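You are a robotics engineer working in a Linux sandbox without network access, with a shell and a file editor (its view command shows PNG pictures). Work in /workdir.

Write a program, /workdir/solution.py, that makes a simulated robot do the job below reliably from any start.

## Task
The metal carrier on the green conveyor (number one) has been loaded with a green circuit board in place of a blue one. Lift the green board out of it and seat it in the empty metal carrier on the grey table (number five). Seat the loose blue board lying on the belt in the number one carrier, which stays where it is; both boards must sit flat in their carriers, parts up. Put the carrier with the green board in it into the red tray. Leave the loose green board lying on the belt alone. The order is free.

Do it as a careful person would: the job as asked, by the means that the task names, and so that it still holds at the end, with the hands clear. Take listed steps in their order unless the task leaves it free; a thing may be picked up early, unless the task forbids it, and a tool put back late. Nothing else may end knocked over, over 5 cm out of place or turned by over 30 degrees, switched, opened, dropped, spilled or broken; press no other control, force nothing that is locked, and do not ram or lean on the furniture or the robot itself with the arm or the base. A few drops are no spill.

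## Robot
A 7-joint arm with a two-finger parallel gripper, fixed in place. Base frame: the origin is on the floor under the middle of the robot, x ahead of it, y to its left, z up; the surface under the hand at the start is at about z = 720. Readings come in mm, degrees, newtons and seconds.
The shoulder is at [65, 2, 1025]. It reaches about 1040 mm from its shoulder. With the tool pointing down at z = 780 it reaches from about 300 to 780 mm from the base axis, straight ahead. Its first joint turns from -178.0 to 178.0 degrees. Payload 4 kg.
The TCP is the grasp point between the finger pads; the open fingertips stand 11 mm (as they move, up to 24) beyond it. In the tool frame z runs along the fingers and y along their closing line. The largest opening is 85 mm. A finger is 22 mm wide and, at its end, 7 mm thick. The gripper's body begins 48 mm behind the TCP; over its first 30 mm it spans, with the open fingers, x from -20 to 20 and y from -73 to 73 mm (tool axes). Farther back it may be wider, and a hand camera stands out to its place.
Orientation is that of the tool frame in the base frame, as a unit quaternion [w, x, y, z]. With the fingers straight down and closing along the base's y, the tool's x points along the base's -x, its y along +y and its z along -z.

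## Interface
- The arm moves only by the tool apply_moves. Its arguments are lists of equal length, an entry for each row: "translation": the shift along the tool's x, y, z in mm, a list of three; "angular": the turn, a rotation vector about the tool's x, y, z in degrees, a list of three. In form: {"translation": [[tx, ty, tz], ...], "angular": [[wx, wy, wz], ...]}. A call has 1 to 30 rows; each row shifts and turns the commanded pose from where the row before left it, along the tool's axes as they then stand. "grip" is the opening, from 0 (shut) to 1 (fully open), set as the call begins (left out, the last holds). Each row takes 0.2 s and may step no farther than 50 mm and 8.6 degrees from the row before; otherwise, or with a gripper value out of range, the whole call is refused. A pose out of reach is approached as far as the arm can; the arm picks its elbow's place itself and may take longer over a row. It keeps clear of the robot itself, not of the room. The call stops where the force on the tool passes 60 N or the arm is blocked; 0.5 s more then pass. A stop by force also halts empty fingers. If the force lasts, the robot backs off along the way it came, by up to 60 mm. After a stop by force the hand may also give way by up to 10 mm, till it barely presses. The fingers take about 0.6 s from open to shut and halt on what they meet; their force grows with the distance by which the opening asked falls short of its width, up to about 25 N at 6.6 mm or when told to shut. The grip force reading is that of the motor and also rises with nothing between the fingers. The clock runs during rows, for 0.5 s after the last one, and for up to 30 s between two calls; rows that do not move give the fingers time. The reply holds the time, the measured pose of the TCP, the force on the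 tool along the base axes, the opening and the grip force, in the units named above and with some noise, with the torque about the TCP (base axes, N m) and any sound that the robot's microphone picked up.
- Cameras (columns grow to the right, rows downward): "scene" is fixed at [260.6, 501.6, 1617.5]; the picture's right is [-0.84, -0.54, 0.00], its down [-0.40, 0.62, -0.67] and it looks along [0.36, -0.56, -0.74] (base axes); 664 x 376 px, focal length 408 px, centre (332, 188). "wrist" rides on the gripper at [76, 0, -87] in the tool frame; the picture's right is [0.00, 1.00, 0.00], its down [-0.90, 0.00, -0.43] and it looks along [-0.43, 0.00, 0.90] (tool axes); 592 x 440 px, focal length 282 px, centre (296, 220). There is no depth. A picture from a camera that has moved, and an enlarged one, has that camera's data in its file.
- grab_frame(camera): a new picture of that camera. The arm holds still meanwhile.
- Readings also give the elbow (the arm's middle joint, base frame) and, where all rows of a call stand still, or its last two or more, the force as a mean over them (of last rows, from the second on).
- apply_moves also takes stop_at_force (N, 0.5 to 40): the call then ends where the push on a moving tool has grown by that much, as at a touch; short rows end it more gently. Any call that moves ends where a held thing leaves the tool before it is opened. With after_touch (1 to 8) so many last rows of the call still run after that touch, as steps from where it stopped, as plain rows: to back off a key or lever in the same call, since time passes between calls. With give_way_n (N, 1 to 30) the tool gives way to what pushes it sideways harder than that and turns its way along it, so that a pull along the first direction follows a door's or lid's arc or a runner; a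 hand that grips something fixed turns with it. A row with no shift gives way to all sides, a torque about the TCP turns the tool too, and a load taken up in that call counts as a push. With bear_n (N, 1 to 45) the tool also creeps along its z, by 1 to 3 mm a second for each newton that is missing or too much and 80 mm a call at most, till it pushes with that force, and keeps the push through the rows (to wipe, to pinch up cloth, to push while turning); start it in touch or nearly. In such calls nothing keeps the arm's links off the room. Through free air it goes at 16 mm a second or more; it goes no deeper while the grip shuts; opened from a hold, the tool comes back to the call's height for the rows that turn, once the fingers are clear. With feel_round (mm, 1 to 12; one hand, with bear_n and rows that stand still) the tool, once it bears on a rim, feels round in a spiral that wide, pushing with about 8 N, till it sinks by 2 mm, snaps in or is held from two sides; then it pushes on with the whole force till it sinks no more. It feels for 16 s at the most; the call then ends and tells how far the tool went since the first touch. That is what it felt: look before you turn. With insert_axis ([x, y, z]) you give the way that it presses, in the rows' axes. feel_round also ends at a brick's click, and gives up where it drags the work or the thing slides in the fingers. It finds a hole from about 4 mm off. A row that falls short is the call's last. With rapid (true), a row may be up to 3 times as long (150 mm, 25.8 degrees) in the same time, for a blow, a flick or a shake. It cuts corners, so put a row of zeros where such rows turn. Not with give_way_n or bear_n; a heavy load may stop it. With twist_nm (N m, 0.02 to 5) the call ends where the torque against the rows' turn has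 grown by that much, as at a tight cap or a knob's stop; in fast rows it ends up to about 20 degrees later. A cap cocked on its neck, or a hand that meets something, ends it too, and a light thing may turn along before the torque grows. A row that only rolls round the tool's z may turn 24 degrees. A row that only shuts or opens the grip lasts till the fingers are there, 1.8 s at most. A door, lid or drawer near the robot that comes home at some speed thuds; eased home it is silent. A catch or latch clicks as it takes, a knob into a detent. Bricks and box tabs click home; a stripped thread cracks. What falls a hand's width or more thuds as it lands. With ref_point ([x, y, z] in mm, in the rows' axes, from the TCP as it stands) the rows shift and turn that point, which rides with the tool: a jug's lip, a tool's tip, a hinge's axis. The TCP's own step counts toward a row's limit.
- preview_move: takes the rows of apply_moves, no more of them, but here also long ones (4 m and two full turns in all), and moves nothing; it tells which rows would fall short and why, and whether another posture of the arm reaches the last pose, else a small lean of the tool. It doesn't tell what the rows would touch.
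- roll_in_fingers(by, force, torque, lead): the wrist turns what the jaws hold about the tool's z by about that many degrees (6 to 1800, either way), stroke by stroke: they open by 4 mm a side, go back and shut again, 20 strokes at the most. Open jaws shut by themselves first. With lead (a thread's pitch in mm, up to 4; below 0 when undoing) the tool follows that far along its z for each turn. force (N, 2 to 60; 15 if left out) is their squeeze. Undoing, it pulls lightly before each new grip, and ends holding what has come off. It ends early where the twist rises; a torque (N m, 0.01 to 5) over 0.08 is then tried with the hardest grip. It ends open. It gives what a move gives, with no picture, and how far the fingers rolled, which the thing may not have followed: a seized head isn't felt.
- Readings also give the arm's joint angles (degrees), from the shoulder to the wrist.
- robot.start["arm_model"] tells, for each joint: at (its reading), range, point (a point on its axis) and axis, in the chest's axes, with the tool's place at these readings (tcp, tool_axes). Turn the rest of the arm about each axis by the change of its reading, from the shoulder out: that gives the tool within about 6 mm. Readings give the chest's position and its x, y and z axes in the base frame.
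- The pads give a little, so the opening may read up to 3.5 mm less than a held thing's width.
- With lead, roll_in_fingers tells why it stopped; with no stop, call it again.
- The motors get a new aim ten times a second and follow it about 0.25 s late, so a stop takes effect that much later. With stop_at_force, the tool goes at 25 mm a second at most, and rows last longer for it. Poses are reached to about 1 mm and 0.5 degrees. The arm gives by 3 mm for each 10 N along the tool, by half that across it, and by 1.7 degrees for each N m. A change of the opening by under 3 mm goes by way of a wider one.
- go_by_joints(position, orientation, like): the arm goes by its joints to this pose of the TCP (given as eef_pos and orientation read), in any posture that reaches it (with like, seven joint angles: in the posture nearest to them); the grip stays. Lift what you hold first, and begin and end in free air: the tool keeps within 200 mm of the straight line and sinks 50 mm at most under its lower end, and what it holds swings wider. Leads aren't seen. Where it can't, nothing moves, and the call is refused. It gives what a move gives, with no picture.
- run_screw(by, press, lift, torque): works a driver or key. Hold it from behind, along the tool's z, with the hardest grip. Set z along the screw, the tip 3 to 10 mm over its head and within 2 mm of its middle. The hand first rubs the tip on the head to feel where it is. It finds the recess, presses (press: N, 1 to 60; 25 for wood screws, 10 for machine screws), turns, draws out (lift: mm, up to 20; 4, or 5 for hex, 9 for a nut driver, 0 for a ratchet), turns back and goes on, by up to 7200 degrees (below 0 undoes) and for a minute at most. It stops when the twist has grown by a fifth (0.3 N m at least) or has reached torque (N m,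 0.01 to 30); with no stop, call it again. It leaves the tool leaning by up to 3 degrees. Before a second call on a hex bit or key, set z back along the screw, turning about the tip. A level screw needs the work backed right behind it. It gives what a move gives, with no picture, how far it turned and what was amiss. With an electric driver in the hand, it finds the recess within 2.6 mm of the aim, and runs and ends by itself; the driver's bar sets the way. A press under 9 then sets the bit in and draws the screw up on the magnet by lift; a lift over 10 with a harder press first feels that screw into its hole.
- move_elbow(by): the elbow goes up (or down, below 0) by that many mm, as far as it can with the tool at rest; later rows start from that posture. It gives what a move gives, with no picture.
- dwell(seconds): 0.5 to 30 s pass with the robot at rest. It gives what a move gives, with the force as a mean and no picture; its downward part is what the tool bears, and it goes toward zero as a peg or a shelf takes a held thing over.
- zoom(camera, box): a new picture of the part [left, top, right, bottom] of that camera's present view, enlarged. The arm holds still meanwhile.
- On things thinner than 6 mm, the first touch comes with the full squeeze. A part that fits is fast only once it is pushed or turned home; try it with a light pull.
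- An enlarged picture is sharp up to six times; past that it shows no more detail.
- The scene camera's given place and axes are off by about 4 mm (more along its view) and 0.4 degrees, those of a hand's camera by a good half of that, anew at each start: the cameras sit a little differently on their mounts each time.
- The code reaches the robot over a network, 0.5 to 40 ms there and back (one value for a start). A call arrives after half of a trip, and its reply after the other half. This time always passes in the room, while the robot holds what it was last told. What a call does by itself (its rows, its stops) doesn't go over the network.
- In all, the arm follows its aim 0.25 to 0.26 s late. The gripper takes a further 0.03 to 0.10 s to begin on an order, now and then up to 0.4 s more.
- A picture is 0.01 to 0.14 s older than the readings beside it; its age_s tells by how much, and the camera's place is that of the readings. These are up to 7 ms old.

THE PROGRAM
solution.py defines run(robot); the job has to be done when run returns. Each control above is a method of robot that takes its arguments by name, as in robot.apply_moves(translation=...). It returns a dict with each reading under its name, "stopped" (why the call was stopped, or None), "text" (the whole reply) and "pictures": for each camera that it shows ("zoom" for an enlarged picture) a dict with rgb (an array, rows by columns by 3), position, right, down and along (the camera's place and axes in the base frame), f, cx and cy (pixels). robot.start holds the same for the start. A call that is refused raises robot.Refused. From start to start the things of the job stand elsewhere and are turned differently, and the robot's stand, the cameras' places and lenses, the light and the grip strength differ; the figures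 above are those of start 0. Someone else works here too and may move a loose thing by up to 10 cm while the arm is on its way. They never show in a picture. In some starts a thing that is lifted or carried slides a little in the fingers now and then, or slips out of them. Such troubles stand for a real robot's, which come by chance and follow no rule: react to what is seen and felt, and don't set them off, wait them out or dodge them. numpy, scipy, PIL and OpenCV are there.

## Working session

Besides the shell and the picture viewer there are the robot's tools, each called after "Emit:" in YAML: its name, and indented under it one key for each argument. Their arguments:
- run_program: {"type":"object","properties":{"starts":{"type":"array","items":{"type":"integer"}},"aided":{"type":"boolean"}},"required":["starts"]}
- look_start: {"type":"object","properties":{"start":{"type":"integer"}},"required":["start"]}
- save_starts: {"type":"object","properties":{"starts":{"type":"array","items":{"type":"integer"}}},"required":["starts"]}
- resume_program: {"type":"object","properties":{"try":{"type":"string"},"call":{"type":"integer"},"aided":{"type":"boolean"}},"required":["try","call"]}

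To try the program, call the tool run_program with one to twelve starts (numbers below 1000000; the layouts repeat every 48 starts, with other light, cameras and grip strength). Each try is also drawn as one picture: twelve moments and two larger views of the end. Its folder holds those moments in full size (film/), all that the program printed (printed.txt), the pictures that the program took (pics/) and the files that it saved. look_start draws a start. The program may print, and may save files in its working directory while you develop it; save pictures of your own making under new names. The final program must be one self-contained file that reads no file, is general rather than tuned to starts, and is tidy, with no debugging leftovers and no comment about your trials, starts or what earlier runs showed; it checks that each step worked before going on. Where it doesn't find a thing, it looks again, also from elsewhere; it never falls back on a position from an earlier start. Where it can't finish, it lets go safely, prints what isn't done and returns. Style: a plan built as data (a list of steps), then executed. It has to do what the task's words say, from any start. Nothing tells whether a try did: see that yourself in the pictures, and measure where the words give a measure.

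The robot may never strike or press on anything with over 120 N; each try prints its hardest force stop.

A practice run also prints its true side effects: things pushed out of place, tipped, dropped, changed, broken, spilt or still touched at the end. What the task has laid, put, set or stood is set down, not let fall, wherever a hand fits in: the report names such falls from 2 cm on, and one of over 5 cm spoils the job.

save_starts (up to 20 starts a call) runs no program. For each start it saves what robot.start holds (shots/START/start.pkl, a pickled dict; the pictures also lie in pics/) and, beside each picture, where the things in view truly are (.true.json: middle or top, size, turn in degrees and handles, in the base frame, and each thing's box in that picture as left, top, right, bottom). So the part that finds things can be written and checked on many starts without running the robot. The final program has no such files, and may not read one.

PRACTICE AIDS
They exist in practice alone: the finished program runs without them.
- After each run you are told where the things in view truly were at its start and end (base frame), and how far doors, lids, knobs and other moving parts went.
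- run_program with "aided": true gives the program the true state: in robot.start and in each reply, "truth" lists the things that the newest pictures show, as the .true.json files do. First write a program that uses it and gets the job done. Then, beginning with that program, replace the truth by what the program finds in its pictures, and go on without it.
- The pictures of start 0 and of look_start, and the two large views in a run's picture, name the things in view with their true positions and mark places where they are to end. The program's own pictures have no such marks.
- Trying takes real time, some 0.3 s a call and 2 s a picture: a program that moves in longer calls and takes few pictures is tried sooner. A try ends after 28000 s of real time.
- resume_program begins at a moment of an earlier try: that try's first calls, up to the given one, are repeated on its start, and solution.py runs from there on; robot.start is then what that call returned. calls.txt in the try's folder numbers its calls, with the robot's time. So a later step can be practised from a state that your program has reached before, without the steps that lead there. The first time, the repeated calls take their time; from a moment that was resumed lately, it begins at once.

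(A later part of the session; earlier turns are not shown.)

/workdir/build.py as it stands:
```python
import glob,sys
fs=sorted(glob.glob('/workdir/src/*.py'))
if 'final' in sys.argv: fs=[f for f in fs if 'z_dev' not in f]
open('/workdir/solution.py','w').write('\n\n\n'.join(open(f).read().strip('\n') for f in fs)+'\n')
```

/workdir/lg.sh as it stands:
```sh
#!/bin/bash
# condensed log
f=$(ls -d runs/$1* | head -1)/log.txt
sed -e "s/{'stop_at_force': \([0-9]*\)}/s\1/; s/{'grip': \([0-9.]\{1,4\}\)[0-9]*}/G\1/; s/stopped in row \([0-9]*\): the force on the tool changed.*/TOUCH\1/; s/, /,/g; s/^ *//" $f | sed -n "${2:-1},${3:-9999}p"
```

```bash
cd /workdir && ./lg.sh 034_start104 | head -100; cat runs/034_start104/printed.txt
```

```text
find what has slipped
#2 t218 n3  [460.0,43.8,853.0] F[1.2,-0.4,0.3] g85.4 q[75,74,101,121,-65,66,-14]  
L1 board q0.13 (478.0 5.1 719.8 y-149.6 t3.3) from (477.2 18.9 721.0 y-150.1 t0.0) s3.2
PRINT q0.00 
#4 t220 n5  [458.1,43.0,933.2] F[-0.3,-0.5,-0.8] g85.4 q[76,67,109,115,-54,72,-16]  
sweep 62 721.0 ['0.17(544.3 66.4 721.0 y90.0 t0.0)','0.17(468.0 -111.1 721.0 y0.0 t0.0)','0.17(484.3 66.4 721.0 y90.0 t0.0)']
sweep 62 743.0 ['0.17(503.0 60.7 743.0 y90.0 t0.0)','0.16(471.7 -66.8 743.0 y-180.0 t0.0)','0.15(465.5 19.5 743.0 y122.7 t0.0)']
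L2 board q0.12 (478.4 4.3 725.2 y-150.1 t1.2) from (477.2 18.9 721.0 y-150.1 t0.0) s3.3
PRINT q0.00 
L3 board q0.05 (477.6 -41.4 721.4 y-147.2 t10.2) from (477.2 -56.1 721.0 y-150.1 t0.0) s3.3
PRINT q0.00 
L4 board q0.05 (479.5 92.4 720.1 y-147.0 t2.6) from (477.2 93.9 721.0 y-150.1 t0.0) s3.3
PRINT q0.00 
L5 board q0.29 (413.2 16.6 719.4 y-157.2 t1.4) from (402.2 18.9 721.0 y-150.1 t0.0) s3.3
PRINT q0.00 
LEAN q0.81 (419.5 19.9 735.4 y-156.9 t30.1)
#10 t233 n5  [402.4,45.6,864.6] F[-0.4,-0.7,0.1] g85.4 q[82,72,106,129,-61,66,-12]  
L6 board q0.80 (419.4 19.9 735.6 y-156.9 t30.1) from (419.5 19.9 735.4 y-156.9 t30.1) s3.1
lay the green board ready
PICK green w6 m0.25 at (419.4 19.9 735.6 y-156.9 t30.1) tips 3.4 tool (429.2 -19.6 767.1 y-156.9 t0.1)
#12 t238 n3 G1.0 [402.6,45.5,864.8] F[1.0,0.0,-0.1] g85.4 q[82,72,106,129,-61,66,-12]  
#13 t243 n20  [421.3,17.4,821.1] F[-0.5,-0.1,0.1] g85.4 q[51,52,78,122,-60,62,82]  
L7 board q0.79 (419.1 19.5 735.8 y-156.8 t30.0) from (419.4 19.9 735.6 y-156.9 t30.1) s4.0
#15 t245 n3 G0.23 [421.3,17.5,821.2] F[0.4,-0.2,-0.1] g19.6 q[51,52,78,122,-60,62,82]  
#16 t246 n4  [424.1,-20.7,801.6] F[-0.7,0.0,-0.4] g19.6 q[44,53,75,122,-63,60,90]  
#17 t248 n8 s5 [421.6,-24.0,778.9] F[0.5,0.1,-0.3] g19.6 q[42,56,73,124,-67,59,94]  
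#18 t250 n5 s5 [427.7,-21.0,767.5] F[-1.0,-0.1,0.3] g19.6 q[41,57,71,123,-69,58,94]  
#19 t250 n1 s5 [428.7,-20.4,767.6] F[0.6,0.5,-0.1] g19.6 q[41,57,71,123,-69,58,93]  
#20 t252 n3 G0.0 [428.4,-20.5,767.4] F[0.9,0.0,0.0] g5.6 q[41,57,71,123,-69,58,94]  
#21 t254 n7  [428.9,-20.6,777.4] F[0.1,0.3,-0.8] g5.6 q[42,56,72,123,-67,59,92]  
#22 t259 n17  [433.9,-156.8,796.1] F[-0.4,0.2,-0.5] g5.6 q[9,72,73,84,-51,99,40]  
L8 board q0.64 (445.2 -117.3 765.1 y150.4 t0.4) from (445.8 -116.9 765.2 y150.2 t0.3) s3.8
INHAND True [ 0.43  0.64 -0.1 ] [-0.12 -0.06  0.21]
#24 t260 n2 s5 [433.8,-154.7,792.0] F[0.3,0.2,0.2] g5.6 q[9,73,74,84,-52,100,39]  
#25 t263 n10 s5 [432.7,-154.5,762.1] F[0.4,0.8,-0.2] g5.6 q[9,76,72,84,-54,97,39]  
#26 t266 n19 s3 [433.7,-154.5,753.0] F[-0.6,0.3,0.5] g5.6 q[9,77,72,84,-55,96,39] TOUCH13
#27 t267 n3 G0.16 [433.2,-153.6,752.8] F[0.8,0.8,0.1] g13.9 q[9,77,72,84,-55,96,39]  
#28 t270 n10  [433.8,-154.4,787.2] F[0.4,0.2,-0.2] g13.9 q[9,73,73,84,-52,98,39]  
#29 t273 n14  [477.8,-20.3,890.4] F[0.0,0.7,-0.7] g13.9 q[64,61,103,129,-76,61,41]  
L9 board q0.83 (445.7 -115.2 721.1 y149.8 t0.1) from (445.1 -115.1 721.0 y150.0 t0.0) s4.3
seat the green board in carrier five
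PICK green w54 m1.00 at (445.7 -115.2 721.0 y149.8 t0.0) tips 3.1 tool (444.4 -116.5 747.4 y-120.2 t25.0)
#31 t277 n3 G1.0 [477.8,-20.3,890.4] F[-0.4,-1.0,1.0] g85.2 q[64,61,103,129,-76,61,41]  
#32 t279 n0 {'by': 112.77888906361795} [478.0,-20.5,890.0] F[0.0,-0.3,-0.1] g85.2 q[65,41,85,129,-65,36,31]  
#33 t284 n20  [430.9,-141.9,802.0] F[0.6,-0.6,-0.1] g85.2 q[-12,42,40,117,-62,59,154]  
L10 board q0.88 (445.6 -115.6 721.1 y149.8 t0.3) from (445.7 -115.2 721.0 y149.8 t0.0) s3.2
#35 t285 n3 G0.8 [431.0,-141.8,802.0] F[-0.3,-1.1,1.0] g68.1 q[-12,42,40,117,-62,59,154]  
#36 t286 n3  [444.5,-116.4,784.8] F[0.7,0.3,0.1] g68.1 q[-10,44,37,118,-66,56,154]  
#37 t288 n8 s5 [444.3,-116.4,760.2] F[-0.6,0.0,0.3] g68.1 q[-12,47,35,118,-70,54,158]  
#38 t290 n5 s5 [444.4,-116.8,746.8] F[-0.1,0.3,0.8] g68.1 q[-12,49,35,118,-72,54,160]  
#39 t291 n3 G0.0 [444.5,-116.9,746.9] F[0.6,0.4,0.1] g53.4 q[-12,49,35,118,-72,54,160]  
#40 t293 n7  [444.8,-116.5,756.2] F[-0.7,0.6,-0.5] g53.4 q[-11,48,35,118,-71,54,159]  
#41 t296 n0 {'by': -48.53318045173614} [444.5,-116.0,756.5] F[-0.2,-0.1,-0.2] g53.4 q[0,56,55,119,-78,70,164]  
#42 t303 n30  [396.1,67.1,838.0] F[0.7,0.7,-0.4] g53.4 q[86,64,92,129,-58,52,-23]  
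#43 t304 n1  [396.1,67.2,838.0] F[0.2,0.1,0.0] g53.4 q[86,64,92,129,-58,52,-23]  
L11 carrier q0.77 (496.9 -12.9 719.4 y30.0 t0.2) from (496.3 -13.0 720.0 y29.8 t0.0) s2.8
#45 t307 n11  [495.7,-11.5,792.8] F[0.0,0.4,-1.1] g53.4 q[61,66,79,120,-70,45,-9]  
L12 board q0.78 (496.0 -13.4 767.2 y30.1 t0.0) from (496.2 -13.1 766.9 y30.1 t0.0) s3.2
INHAND True [-0.31 -0.16  0.28] [-0.01 -0.01 -0.03]
#47 t308 n6 s5 [497.0,-10.6,774.7] F[-0.4,0.7,-0.6] g53.4 q[60,67,76,120,-72,43,-8]  
L13 board q0.81 (497.2 -12.5 748.9 y30.1 t0.1) from (497.3 -12.5 749.1 y30.1 t0.0) s3.5
INHAND True [-0.1   0.02 -0.14] [ 0.1  -0.05 -0.02]
L14 rim q0.89 (496.5 -13.1 720.0 y30.1 t0.0) from (496.6 -12.7 720.0 y30.1 t0.0) s2.9
#49 t310 n1 s5 [495.5,-11.1,773.5] F[-0.5,0.2,-0.2] g53.4 q[60,67,76,120,-73,43,-7]  
#50 t313 n16 s3 [496.1,-11.0,768.5] F[0.0,-0.2,0.6] g53.4 q[60,68,75,120,-74,42,-7] TOUCH14
#51 t314 n3 G0.66 [496.0,-11.1,768.5] F[-0.9,-0.3,0.5] g57.2 q[60,68,75,120,-74,42,-7]  
#52 t315 n3  [496.0,-10.9,773.8] F[-0.8,0.6,0.2] g57.2 q[60,67,76,120,-73,42,-7]  
#53 t317 n3 G0.79 [496.1,-10.9,773.8] F[0.8,-0.2,0.6] g67.1 q[60,67,76,120,-73,42,-7]  
#54 t319 n10  [496.1,-10.5,807.8] F[-0.4,0.5,0.1] g67.1 q[62,64,80,120,-66,45,-10]  
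#55 t320 n3  [479.4,14.3,823.8] F[0.1,-0.2,-0.2] g67.1 q[68,64,84,121,-63,48,-15]  
L15 board q0.87 (495.5 -12.3 742.4 y30.8 t0.1) from (496.4 -12.9 742.7 y30.1 t0.1) s3.2
L16 rim q0.84 (494.8 -12.9 720.0 y30.8 t0.0) from (495.6 -12.3 720.0 y30.8 t0.0) s2.9
put carrier five into the red tray
PICK five w68 m1.00 at (495.6 -12.3 720.0 y30.8 t0.0) tips 6.0 tool (495.6 -12.3 743.1 y120.8 t0.0)
#57 t323 n3 G1.0 [479.1,14.3,824.7] F[0.6,-0.7,-0.1] g85.2 q[68,64,84,121,-63,48,-15]  
#58 t325 n7  [495.6,-15.4,830.9] F[0.3,0.5,0.5] g85.2 q[41,54,75,107,-58,68,-4]  
L17 board q0.84 (495.3 -11.7 743.0 y30.8 t0.2) from (495.6 -12.3 743.0 y30.8 t0.0) s3.4
#60 t326 n3 G0.96 [495.6,-15.3,831.0] F[-0.3,-0.2,0.1] g82.4 q[41,54,75,108,-58,68,-4]  
#61 t327 n4  [495.0,-12.2,779.4] F[0.7,1.1,0.5] g82.4 q[39,59,70,110,-64,63,-1]  
#62 t329 n7 s5 [495.4,-12.4,757.2] F[0.6,-0.7,-0.4] g82.4 q[38,61,67,110,-67,61,0]  
#63 t331 n5 s5 [495.2,-12.2,743.1] F[-0.3,-0.3,-0.2] g82.4 q[37,62,65,111,-69,59,2]  
#64 t332 n3 G0.0 [495.2,-12.2,743.4] F[-0.1,0.8,-0.3] g68.2 q[38,62,66,111,-69,60,2]  
#65 t334 n7  [494.7,-12.1,753.6] F[0.5,0.6,-1.5] g68.2 q[38,61,67,111,-68,60,2]  
#66 t340 n23  [505.2,-452.3,816.6] F[0.5,0.4,-1.3] g68.2 q[-21,70,70,60,-63,84,-25]  
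L18 tray q0.98 (506.2 -452.7 720.4 y89.3 t0.0) from (506.0 -453.0 720.0 y89.0 t0.0) s1.9
#68 t341 n3  [504.9,-452.8,791.2] F[-0.2,0.5,-0.7] g68.2 q[-21,72,70,62,-65,82,-23]  
L19 board q0.28 (498.6 -458.2 789.3 y-10.7 t0.7) from (505.3 -452.6 790.8 y-10.6 t0.2) s3.6
PRINT q0.74 (505.6 -452.9 785.5 y-10.6 t0.0)
INHAND True [ 0.6  -0.33 -5.25] [-0.02 -0.43 -0.01]
#70 t343 n1 s5 [505.9,-452.4,791.8] F[-0.2,0.0,-0.4] g68.2 q[-21,72,70,62,-64,82,-24]  
#71 t345 n10 s5 [505.7,-452.5,762.6] F[-0.5,0.0,-1.2] g68.2 q[-21,74,68,62,-66,79,-23]  
#72 t348 n19 s3 [506.4,-453.4,752.8] F[-0.6,0.0,0.3] g68.2 q[-21,75,70,62,-67,80,-23] TOUCH12
#73 t349 n3 G0.89 [506.3,-453.4,752.8] F[0.7,0.6,0.5] g76.0 q[-21,75,70,62,-67,80,-23]  
#74 t352 n10  [505.8,-452.7,788.8] F[-0.1,-0.3,0.0] g76.0 q[-21,72,70,62,-65,82,-24]  
#75 t354 n8  [511.8,-422.4,829.7] F[1.0,0.3,0.3] g76.0 q[4,74,83,82,-61,62,-27]  
L20 board q0.85 (507.0 -453.2 746.5 y-10.7 t0.2) from (507.1 -453.5 747.0 y-10.7 t0.0) s3.2
L21 rim q0.91 (506.5 -453.3 724.0 y-10.6 t0.0) from (507.0 -453.2 724.0 y-10.7 t0.0) s2.9
lay the blue board ready
PICK blue w6 m0.80 at (831.0 90.0 851.0 y154.0 t0.0) tips 3.4 tool (814.0 53.7 881.7 y154.0 t25.0)
#77 t368 n3 G1.0 [512.0,-422.5,829.7] F[0.1,0.5,0.4] g85.1 q[3,74,83,82,-61,63,-27]  
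```

View /workdir/runs/034_start104/film.png

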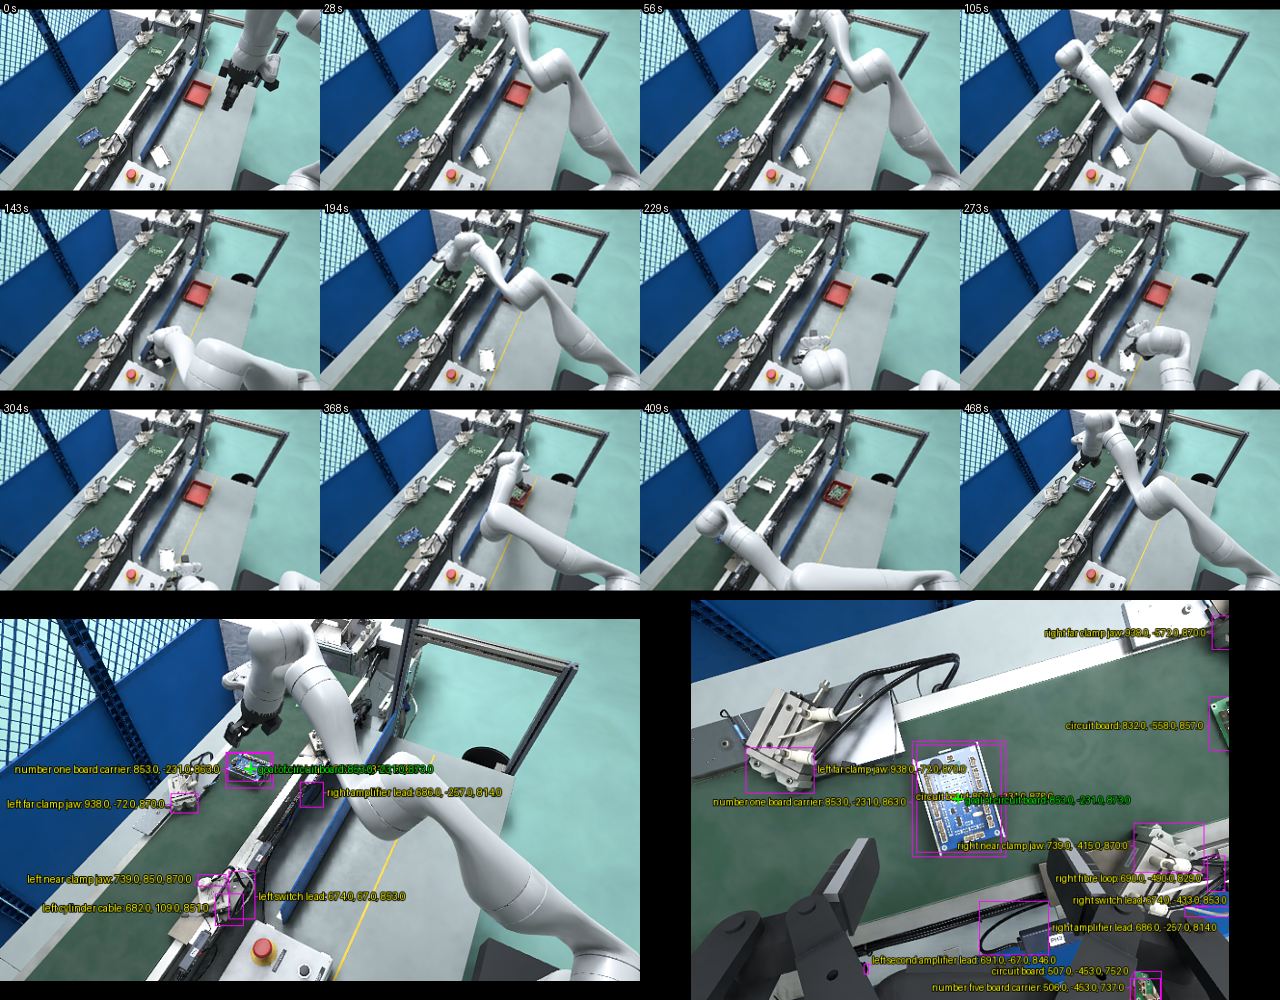

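```bash
cd /workdir && cp -r src src_bak_034 && python3 build.py final && cat src/a_geo.py src/b_models.py src/c_cell.py
```

```text
"""Swap the green board in carrier one for the blue one; put the green one, in carrier five, into the red tray.

The hand camera finds the cell and the parts by their edges. PLAN, at the end, lists the steps, each with a test of
whether it is done; run takes the first open step again and again, so that what has slipped or moved is made good.
"""
import contextlib
import itertools
from collections import namedtuple
from functools import lru_cache, partial

import cv2
import numpy as np
from scipy import fft
from scipy.optimize import least_squares
from scipy.spatial.transform import Rotation

# ---------------------------------------------------------------- poses (4 x 4, mm and degrees)


def shift(x=0.0, y=0.0, z=0.0):
    pose = np.eye(4)
    pose[:3, 3] = x, y, z
    return pose


def turn(x=0.0, y=0.0, z=0.0):
    pose = np.eye(4)
    pose[:3, :3] = cv2.Rodrigues(np.radians([x, y, z], dtype=float))[0]
    return pose


def flat(x, y, z, yaw):
    return shift(x, y, z) @ turn(z=yaw)


def framed(origin, axes):
    pose = shift(*origin)
    pose[:3, :3] = np.transpose(axes)
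    return pose


def inv(pose):
    return np.linalg.inv(pose)


def put(pose, points):
    return np.asarray(points, float) @ pose[:3, :3].T + pose[:3, 3]


def angle_of(vector):
    return np.degrees(np.arctan2(vector[1], vector[0]))


def yaw_of(pose):
    return angle_of(pose[:2, 1]) - 90


def tilt_of(pose):
    return np.degrees(np.arccos(min(1.0, abs(pose[2, 2]))))


def wrap(angle, period=360):
    return (angle + period / 2) % period - period / 2


def twist(pose):
    return Rotation.from_matrix(pose[:3, :3]).as_rotvec(degrees=True)


def apart(a, b):
    return np.linalg.norm(a[:2, 3] - b[:2, 3])


def between(a, b, share):
    pose = a @ turn(*(share * twist(inv(a) @ b)))
    pose[:3, 3] = a[:3, 3] + share * (b[:3, 3] - a[:3, 3])
    return pose


def cuboid(x, y, z):
    return np.array(list(itertools.product(x, y, z)), float)


# ---------------------------------------------------------------- the parts
# A part's frame lies in the middle of its underside. An edge is a row of: a point, the normal
# towards the brighter side, and the direction from which the edge can be seen.

UP = np.array([0.0, 0.0, 1.0])
Model = namedtuple('Model', 'edges tone signed size period grain likely sure slack freedom spans',
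                   defaults=(6, (1.5, 1.0, 0.6, 0.5)))


def rectangle(x, y, z, sx, sy, bright=1, facing=0, pitch=1.5, corner=0.4, fewest=2):
    rows = []
    for nx, ny, depth, length in (1, 0, sx, sy), (-1, 0, sx, sy), (0, 1, sy, sx), (0, -1, sy, sx):
        half, out = length / 2 - corner, np.array([nx, ny, 0.0])
        for run in np.linspace(-half, half, max(fewest, round(2 * half / pitch))):
            point = (x, y, z) + out * depth / 2 + (ny * run, nx * run, 0)
            rows.append([*point, *(-bright * out), *(facing * out if facing else UP)])
    return np.array(rows)


def circle(x, y, z, diameter, bright=1, pitch=1.0):
    angles = np.linspace(0, 2 * np.pi, round(np.pi * diameter / pitch), endpoint=False)
    out = np.column_stack([np.cos(angles), np.sin(angles), 0 * angles])
    return np.hstack([(x, y, z) + out * diameter / 2, -bright * out, 0 * out + UP])


def mirrored(x, y):
    return list(itertools.product((-x, x), (-y, y)))


SOCKETS = ([(-23.5, y, 5.8, 9.65) for y in (-31, -19.45, -7.9, 3.6, 17.2, 30.5)]
           + [(24.5, y, 5.8, 22.15) for y in (-22, 1.55, 26)]
           + [(-9.5, 40.1, 9.65, 5.8), (1, 40.1, 9.65, 5.8), (-3, -40, 7.25, 5.8)])
CHIPS = [(6, 22, 3.9, 10.2), (-5, 13, 3.9, 6.2), (-15, 10, 3.9, 6.2), (9, 10.5, 3.9, 6.2)]
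BOARD_EDGES = np.vstack(
    [rectangle(x, y, 11, sx, sy) for x, y, sx, sy in SOCKETS]
    + [rectangle(x, y, 11, sx - 1.6, sy - 1.6, -1) for x, y, sx, sy in SOCKETS]
    + [rectangle(x, y, 3.2, sx, sy, -1) for x, y, sx, sy in CHIPS]
    + [circle(x, y, 1.6, 5.4, pitch=0.6) for x, y in mirrored(27.5, 43.5)]
    + [rectangle(1, -3, 3.2, 9.2, 9.2), circle(12, -37, 11, 13, -1)])
BACK_EDGES = np.vstack([rectangle(0, 0, 11, 62, 94)] + [circle(x, y, 11, 5.4, -1) for x, y in mirrored(27.5, 43.5)])
RIM_EDGES = np.vstack([rectangle(x, 0, 26, 2, 100, pitch=2, fewest=6) for x in (-33, 33)]
                      + [rectangle(0, y, 26, 12.8, 2, pitch=0.7) for y in (-49, 49)])
POST_EDGES = np.vstack([circle(x, y, 23, 8) for x, y in mirrored(27, 42)])
TRAY_EDGES = np.vstack([rectangle(0, 0, 34, 160.3, 120, facing=-1, pitch=3, corner=9),
                        rectangle(0, 0, 1, 160, 119, facing=1, pitch=3, corner=9)])

BOARD = Model(BOARD_EDGES, (1, 0, 0), True, (62, 94, 12), 360, grain=1.25, likely=0.15, sure=0.55, slack=0.2)
BACK = Model(BACK_EDGES, (-1.8, 0.9, 0.9), True, (62, 94, 12), 180, grain=2.5, likely=0.35, sure=0.62, slack=0.3,
             spans=(6, 4, 2, 1, 0.6))
CARRIER = Model(np.vstack([RIM_EDGES, POST_EDGES]), (0.3, 0.4, 0.3), False, (68, 100, 26), 180,
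                grain=1.6, likely=0.33, sure=0.7, slack=0.25)
RIM = CARRIER._replace(edges=RIM_EDGES)
TRAY = Model(TRAY_EDGES, (1, -0.5, -0.5), True, (160, 120, 35), 180, grain=2.5, likely=0.55, sure=0.85, slack=1.2,
             freedom=4, spans=(5, 3, 3))
PINS, PRINT, SEAT, POCKET, TRAY_FLOOR = 1.0, 2.4, 23.0, 3.0, 4.0


def outline(model):
    x, y, z = model.size
    return cuboid((-x / 2, x / 2), (-y / 2, y / 2), (0, z))


def underside(model):
    return outline(model)[::2]


# ---------------------------------------------------------------- the hand (tool frame) and the arm's reach

SHOULDER, WRIST_BACK = np.array([60.0, 0.0, 1025.0]), 309.5
WIDEST, FINGER_HALF = 85.0, 11.0
EYE_TILT = 25.5


def fingertip(opening):
    """How far the fingertips stand beyond the TCP."""
    return np.sqrt(57.15 ** 2 - (opening / 2 - 5) ** 2) - 32.15


def finger_parts(opening):
    inner, tip = opening / 2, fingertip(opening)
    one = [np.vstack([cuboid((-11, 11), (inner, inner + 7), [tip]),
                      cuboid((-11, 11), (inner, inner + 14), [tip - 38])]),
           cuboid((-13, 13), (inner, inner + 31), (tip - 52, tip - 36)),
           np.vstack([cuboid((-19, 19), (inner, inner + 14), [tip - 44]), cuboid((-19, 19), (7, 22), [-76])]),
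           np.vstack([cuboid((-13, 13), (inner + 19, inner + 31), [tip - 44]), cuboid((-13, 13), (40, 70), [-80])])]
    palm = np.vstack([cuboid((-16, 16), (-22, 22), [-47]), cuboid((-16, 16), (-42, 42), [-78])])
    return one + [part * (1, -1, 1) for part in one] + [palm]


BODY_PARTS = [cuboid((-38, 38), (-42, 42), (-135, -98)), cuboid((-52, -29), (-17, 17), (-116, -78)),
              cuboid((64, 102), (-17, 17), (-112, -78)), cuboid((35, 78), (-46, 46), (-160, -135)),
              cuboid((-45, 45), (-45, 45), (-250, -170)), cuboid((-65, 65), (-65, 65), (-370, -250))]


def skin(parts, pitch=9.0):
    """Points over convex parts that are given by their corners."""
    points = np.vstack([np.linspace(a, b, int(np.linalg.norm(a - b) / pitch) + 2)
                        for part in parts for a, b in itertools.combinations(part, 2)])
    return np.vstack([*parts, points[np.unique(points // pitch, axis=0, return_index=True)[1]]])


@lru_cache(maxsize=None)
def hand_points(opening):
    return skin(finger_parts(opening) + BODY_PARTS)


@lru_cache(maxsize=None)
def tip_points(opening):
    ends = cuboid((-FINGER_HALF, FINGER_HALF), (opening / 2, opening / 2 + 7), fingertip(opening) - np.array([0, 12]))
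    return skin([ends, ends * (1, -1, 1)], 1.2)


def aimed(heading, lean):
    """Fingers down, leaning towards the heading, with the camera on that side."""
    return turn(z=heading) @ turn(y=-lean) @ turn(x=180)


def wrist_of(tool):
    return tool[:3, 3] - WRIST_BACK * tool[:3, 2] - SHOULDER


def heading_of(tool):
    return angle_of(tool[:2, 1]) + 90


def off_radial(tool):
    return wrap(heading_of(tool) - angle_of(wrist_of(tool)))


def within_reach(tool, near=310.0, far=727.0):
    """The pose, shifted on the level towards or away from the shoulder as far as the arm needs."""
    wrist = wrist_of(tool)
    out = np.hypot(*wrist[:2])
    fitting = np.clip(out, *np.sqrt(np.maximum(np.square([near, far]) - wrist[2] ** 2, 280 ** 2)))
    return shift(*(wrist[:2] * (fitting / out - 1))) @ tool


def arm_ease(tool):
    """1 where the arm stands at ease, 0 at its limits, less beyond them."""
    stretch = np.linalg.norm(wrist_of(tool))
    return min(1.0, (725 - stretch) / 20, (stretch - 310) / 40, (125 - abs(off_radial(tool))) / 25)


# ---------------------------------------------------------------- the cell
# Its frame lies under the emergency stop, x towards the conveyor. A block is: x, y, its two sizes, yaw, top.

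TABLE, BELT, YELLOW_LINE, STOP_CAP = 720.0, 850.0, -154.0, 803.0
ZONES = {TABLE: ((-400, 0), (-820, -50)), BELT: ((165, 335), (-850, 330))}
BANKS = {TABLE: (-330, -60), BELT: (200, 300)}
NEAR_CLAMP = [(123, -530, 66, 70, 45, 892), (157, -559, 38, 46, 0, 880), (145, -475, 48, 104, 0, 864),
              (120, -495, 24, 24, 0, 914), (148, -528, 24, 24, 0, 914)]
FAR_CLAMP = [(372, -228, 66, 70, 45, 892), (324, -202, 42, 46, 0, 880), (358, -273, 88, 96, 0, 864),
             (378, -244, 75, 26, -42, 914), (375, -138, 54, 78, 0, 877)]
FURNITURE = ([(4.5, -459, 8, 750, 0, 822), (-45, 169, 204, 446, 0, 793), (0, 0, 48, 48, 0, 815),
              (27, -850, 45, 50, 0, 1400), (-190, -875, 410, 60, 0, 1100),
              (98, -100, 78, 1500, 0, 897), (146, -100, 20, 1500, 0, 854), (400, -100, 112, 1500, 0, 854)]
             + [(x, y + along, *rest) for along in (0, 500) for x, y, *rest in NEAR_CLAMP]
             + [(x, y + along, *rest) for along in (0, -500) for x, y, *rest in FAR_CLAMP])
CARRIER_PARTS = ([(x, 0, 2, 100, 0, SEAT + POCKET) for x in (-33, 33)]
                 + [(0, y, 13, 2, 0, SEAT + POCKET) for y in (-49, 49)]
                 + [(x, y, 8, 8, 0, SEAT) for x, y in mirrored(27, 42)])
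LOW_AIR = [(-200, -100, 400, 1500, 0, TABLE + 25), (250, -100, 190, 1500, 0, BELT + 5)]


def blocks_at(pose, blocks):
    blocks = np.array(blocks, float)
    blocks[:, :2] = put(pose, blocks[:, :3] * (1, 1, 0))[:, :2]
    blocks[:, 4] += yaw_of(pose)
    blocks[:, 5] += pose[2, 3]
    return blocks


def solid(model):
    x, y, z = model.size
    if model is TRAY:
        return ([(side * (x / 2 - 2), 0, 4, y, 0, z) for side in (-1, 1)]
                + [(0, side * (y / 2 - 2), x, 4, 0, z) for side in (-1, 1)])
    return [(0, 0, x, y, 0, z)]


def gaps(points, block):
    """How far the points lie outside a block, along each of its axes."""
    x, y, sx, sy, yaw, top = block
    local = ((points[:, 0] - x) + 1j * (points[:, 1] - y)) * np.exp(-1j * np.radians(yaw))
    return np.array([abs(local.real) - sx / 2, abs(local.imag) - sy / 2, points[:, 2] - top])


def clearance(points, blocks, enough):
    """The least distance from the points to the blocks, counted up to what is enough."""
    least = enough
    for block in blocks:
        low = points[points[:, 2] < block[-1] + least]
        if len(low):
            least = min(least, np.sqrt((np.maximum(gaps(low, block), 0) ** 2).sum(0).min()))
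    return least


def sinking(points, blocks):
    """How far the points have to rise to be out of the blocks."""
    outside = np.hstack([gaps(points, block) for block in blocks])
    return np.max(-outside[2, (outside[:2] < 0.7).all(0)], initial=0)
```

```bash
cd /workdir && cat src/d_vision.py src/e_marks.py
```

```text
# ---------------------------------------------------------------- seeing


class View:
    """A picture, its camera, and what the hand and its load hide of it."""

    def __init__(self, picture, mount=np.eye(4), screens=()):
        self.rgb = np.ascontiguousarray(picture['rgb'], np.uint8)
        self.given = framed(picture['position'], [picture[axis] for axis in ('right', 'down', 'along')])
        self.pose = self.given @ mount
        self.f, self.centre = picture['f'], np.array([picture['cx'], picture['cy']]) - 0.5
        self.free = np.zeros(self.rgb.shape[:2], np.float32)
        self.free[2:-2, 2:-2] = 1
        self.hide(screens)

    def hide(self, screens):
        for corners in screens:
            cv2.fillConvexPoly(self.free, cv2.convexHull(self.project(corners).astype(np.int32)), 0)

    def project(self, points, camera=None):
        local = put(inv(self.pose if camera is None else camera), points)
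        return self.centre + self.f * local[..., :2] / np.maximum(local[..., 2:], 5)

    def ground(self, pixels, z):
        rays = np.insert((np.asarray(pixels) - self.centre) / self.f, 2, 1, axis=-1) @ self.pose[:3, :3].T
        return self.pose[:3, 3] + rays * (z - self.pose[2, 3]) / rays[..., 2:]

    def scale(self, pose):
        return self.f / max(50.0, (inv(self.pose) @ pose)[2, 3])

    def tone(self, model, blur):
        return cv2.GaussianBlur(self.rgb @ np.float32(model.tone), (0, 0), blur)

    def sample(self, image, pixels):
        where = np.float32(pixels).reshape(len(pixels), -1, 2)
        return cv2.remap(image, where, None, cv2.INTER_LINEAR).reshape(pixels.shape[:-1] + image.shape[2:])

    def shows(self, points):
        return self.sample(self.free, self.project(points)) > 0.99

    def facing(self, model, pose):
        eye = put(inv(pose), self.pose[:3, 3])
        return model.edges[((eye - model.edges[:, :3]) * model.edges[:, 6:]).sum(1) > 0]


def sweep(view, model, guess, reach, swing, grain, allowed=None):
    """Match the model's edges to the picture within reach and swing of a guess; the best poses first."""
    size = fft.next_fast_len(int(2 * (reach + np.hypot(*model.size[:2]) / 2) / grain) + 4)
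    axis = (np.arange(size) - size // 2) * grain
    plane = np.dstack([*np.meshgrid(axis, axis), np.zeros((size, size))])
    image = view.tone(model, max(0.4, 0.5 * grain * view.scale(guess)))
    order = 1 if model.signed else 2
    layers = {}
    for z in np.unique(model.edges[:, 2]):
        pixels = view.project(put(guess, plane + z * UP))
        gy, gx = np.gradient(cv2.GaussianBlur(view.sample(image, pixels), (0, 0), 0.7))
        clear = cv2.erode(view.sample(view.free, pixels), np.ones((3, 3))) > 0.99
        layers[z] = fft.fft2(clear * ((gx + 1j * gy) / np.sqrt(gx ** 2 + gy ** 2 + 9)) ** order)
    best, yaws = np.full((size, size), -1.0), np.zeros((size, size))
    count = int(np.ceil(min(swing, model.period / 2) / (2.2 * grain)))
    for yaw in np.linspace(-1, 1, 2 * count + 1) * min(swing, model.period / 2):
        edges, spin, total = view.facing(model, guess @ turn(z=yaw)), np.exp(1j * np.radians(yaw)), 0
        for z in np.unique(edges[:, 2]):
            layer = edges[edges[:, 2] == z]
            spots = (layer[:, 0] + 1j * layer[:, 1]) * spin / grain
            stamp = np.zeros((size, size), np.complex64)
            np.add.at(stamp, (np.rint(spots.imag).astype(int), np.rint(spots.real).astype(int)),
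                      ((layer[:, 3] + 1j * layer[:, 4]) * spin) ** order)
            total = total + layers[z] * fft.fft2(stamp).conj()
        score = fft.ifft2(total).real / len(edges)
        yaws[score > best] = yaw
        best = np.maximum(best, score)
    best[np.abs(plane).max(-1) > reach] = -1
    if allowed:
        best[~allowed(put(guess, plane))] = -1
    found = []
    while len(found) < 3 and best.max() > 0:
        row, column = np.unravel_index(best.argmax(), best.shape)
        found.append((best[row, column], guess @ flat(axis[column], axis[row], 0, yaws[row, column])))
        best[np.hypot(*np.meshgrid(axis - axis[column], axis - axis[row])) < 50] = -1
    return found


Trace = namedtuple('Trace', 'points pixels normals weights')


def trace(view, model, pose, span):
    """For each edge point in sight, the picture's edge within a span (mm) across it."""
    edges = view.facing(model, pose)
    if len(edges):
        edges = edges[view.shows(put(pose, edges[:, :3]))]
    if len(edges) < 20:
        return None
    points, normals = edges[:, :3], edges[:, 3:6]
    pixels = view.project(put(pose, points))
    along = view.project(put(pose, points + np.cross(normals, UP))) - pixels
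    across = along[:, ::-1] * (1, -1) / np.linalg.norm(along, axis=1, keepdims=True)
    wide = max(1.2, span * view.scale(pose))
    steps = np.arange(-round(2 * wide) - 2, round(2 * wide) + 3) / 2
    lines = pixels[:, None] + steps[:, None] * across[:, None]
    image = view.tone(model, 0.7)
    slope = view.sample(image, lines + across[:, None] / 2) - view.sample(image, lines - across[:, None] / 2)
    slope = slope if model.signed else np.abs(slope)
    left, middle, right = slope[:, :-2], slope[:, 1:-1], slope[:, 2:]
    merit = np.sqrt(np.maximum(middle, 0)) * ((middle >= left) & (middle > right)) * np.exp(-(steps[1:-1] / wide) ** 2)
    peak = np.arange(len(points)), merit.argmax(1)
    left, middle, right = left[peak], middle[peak], right[peak]
    offset = steps[1:-1][peak[1]] + np.clip((right - left) / np.maximum(2 * middle - left - right, 1e-6), -1, 1) / 4
    weights = (merit[peak] > 0) * middle ** 2 / (middle ** 2 + 16)
    return Trace(points, pixels + offset[:, None] * across, across, weights)


def misfit(view, traced, pose, camera=None):
    return ((view.project(put(pose, traced.points), camera) - traced.pixels) * traced.normals).sum(1)


def nudge(values):
    x, y, yaw, z, roll, pitch = np.pad(values, (0, 6 - len(values)))
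    return shift(x, y, z) @ turn(roll, pitch, yaw)


def fit(view, model, pose, freedom=3, spans=None):
    """Settle a pose on the picture's edges. Gives the share of them that agree, and the pose."""
    for span in spans or model.spans:
        traced = trace(view, model, pose, span)
        if traced is None:
            return 0.0, pose
        tight = max(0.4, 0.3 * span * view.scale(pose))
        step = least_squares(lambda v: np.r_[traced.weights * misfit(view, traced, pose @ nudge(v)), 0.3 * v],
                             np.zeros(freedom), loss='cauchy', f_scale=tight, max_nfev=8).x
        pose = pose @ nudge(step)
    close = np.abs(misfit(view, traced, pose)) < max(0.6, model.slack * view.scale(pose))
    return float(np.mean(close * traced.weights)), pose


def locate(view, model, guess, reach=14, swing=9):
    """Match finely near a guess, then fit. Gives the share of edges that agree, and the pose."""
    found = sweep(view, model, guess, reach, swing, 0.45 * model.grain)
    return fit(view, model, found[0][1], model.freedom) if found else (0.0, guess)


def locate_rim(view, guess):
    """Fit a carrier's rim from three guesses, as the inner and outer edge of its end tab are easily confused."""
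    def support(result):
        agreed, pose = result
        return (agreed - 0.5) * view.shows(put(pose, RIM.edges[:, :3])).sum() - 3 * apart(pose, guess)

    return max((fit(view, RIM._replace(slack=0.5), guess @ shift(y=y)) for y in (0, -1.6, 1.6)), key=support)


def locate_leaning(view, guess):
    """Like locate, for a board that leans on something, near where a level board half fits the picture."""
    risen = shift(*view.ground(view.project(put(guess, 6 * UP)), guess[2, 3] + 18)) @ turn(z=yaw_of(guess))
    leans = (-26, 0), (26, 0), (-13, 0), (13, 0), (0, -17), (0, 17)
    return max((locate(view, BOARD, risen @ turn(pitch, roll) @ shift(z=-6)) for roll, pitch in leans),
               key=lambda result: result[0])


def landmarks(view):
    finder = cv2.SIFT_create(contrastThreshold=0.02)
    spots, marks = finder.detectAndCompute(view.rgb[..., 0].copy(), np.uint8(view.free))
    return np.reshape([spot.pt for spot in spots], (-1, 2)), marks


def print_of(view, pose):
    """The small parts that a view shows on a level board: their places on it, and their looks."""
    pixels, marks = landmarks(view)
    places = put(inv(pose), view.ground(pixels, pose[2, 3] + PRINT)) * (1, 1, 0)
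    return [(places[index], marks[index]) for index in np.flatnonzero((np.abs(places[:, :2]) < (20, 46)).all(1))]


def locate_by_print(view, known):
    """Like locate, for a board at any turn and tilt, by the small parts that earlier views showed on boards."""
    (now, new), nothing = landmarks(view), (0.0, shift())
    if min(len(known), len(now)) < 20:
        return nothing
    places, old = map(np.array, zip(*known))
    matches = [best for best, second in cv2.BFMatcher().knnMatch(old, new, 2) if best.distance < 0.8 * second.distance]
    pairs = {match.trainIdx: match.queryIdx for match in sorted(matches, key=lambda match: -match.distance)}
    if len(pairs) < 12:
        return nothing
    points, pixels = places[list(pairs.values())], now[list(pairs)]
    agree = cv2.findHomography(points[:, :2], pixels, cv2.RANSAC, 3.0, maxIters=40000)[1].ravel() > 0
    if agree.sum() < 10:
        return nothing
    _, turns, shifts, _ = cv2.solvePnPGeneric(points[agree], (pixels[agree] - view.centre) / view.f, np.eye(3), None,
                                              flags=cv2.SOLVEPNP_IPPE)
    poses = [view.pose @ shift(*place.ravel()) @ turn(*np.degrees(spin.ravel())) @ shift(z=-PRINT)
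             for spin, place in zip(turns, shifts) if np.isfinite([spin, place]).all()]
    fits = [fit(view, BOARD, pose, 6, (2.5, 1.5, 1.0, 0.6, 0.5)) for pose in poses if pose[2, 2] > 0.3]
    return max(fits, key=lambda result: result[0], default=nothing)


def colours(view):
    hue, saturation, value = cv2.cvtColor(view.rgb, cv2.COLOR_RGB2HSV).transpose(2, 0, 1)
    vivid = (saturation > 95) & (value > 60) & (view.free > 0)
    return vivid & (hue > 17) & (hue < 34), vivid & ((hue < 9) | (hue > 171))


def find_yellow_line(view):
    """A frame that is turned like the cell's and lies right but for its place along the line."""
    points = view.ground(np.argwhere(colours(view)[0])[:, ::-1], TABLE)[:, :2]
    points = points[np.linalg.norm(points, axis=1) < 1000]
    if len(points) < 100:
        return None

    def on_line(angle):
        offsets = points @ (np.cos(angle), np.sin(angle))
        counts, limits = np.histogram(offsets, np.arange(-1000, 1000, 4))
        return np.abs(offsets - limits[np.convolve(counts, np.ones(3), 'same').argmax()] - 2) < 8

    points = points[max(map(on_line, np.radians(np.arange(0, 180, 0.5))), key=np.sum)]
    middle = points.mean(0)
    along, across = np.linalg.svd(points - middle, full_matrices=False)[2]
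    if np.ptp(points @ along) < 250:
        return None
    return flat(*middle, 0, angle_of(across * np.sign(across @ middle))) @ shift(-YELLOW_LINE)


def find_cell(view, line):
    """The cell's frame, from the red cap with a yellow collar that stands beside the line."""
    yellow, red = colours(view)
    count, labels, stats, centres = cv2.connectedComponentsWithStats(np.uint8(red))
    for index in range(1, count):
        spot = view.ground(centres[index], STOP_CAP)
        x, y, _ = put(inv(line), spot)
        area = stats[index, cv2.CC_STAT_AREA] / view.scale(shift(*spot)) ** 2
        if abs(x) < 25 and 900 < area < 2800:
            around = cv2.dilate(np.uint8(labels == index), np.ones((7, 7))) > 0
            if (around & yellow).sum() > 15 and view.free[around].all():
                return line @ shift(0, y)
    return None


def colour_of(view, board):
    """'blue' or 'green', by the most vivid spots of a board, which keep their colour where a glare whitens the rest."""
    spots = put(board, cuboid(np.linspace(-27, 27, 37), np.linspace(-43, 43, 58), [5]))
    rgb = view.sample(np.float32(view.rgb), view.project(spots))[view.shows(spots)]
    if not len(rgb):
        return None
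    red, green, blue = rgb.T / (rgb.max(1) + 60)
    blueness, greenness = np.percentile([blue - np.maximum(red, green), green - np.maximum(red, blue)], 97, axis=1)
    return 'blue' if blueness > greenness else 'green'


def is_plain(view, board):
    """Whether the middle of a board is without parts, as on its solder side."""
    spots = put(board, cuboid(np.linspace(-17, 17, 35), np.linspace(-35, 35, 71), [11]))
    red = view.sample(np.float32(view.rgb[..., 0]), view.project(spots)).reshape(35, 71)
    return np.percentile(np.abs(np.diff(red, axis=0)), 90) < 35
```

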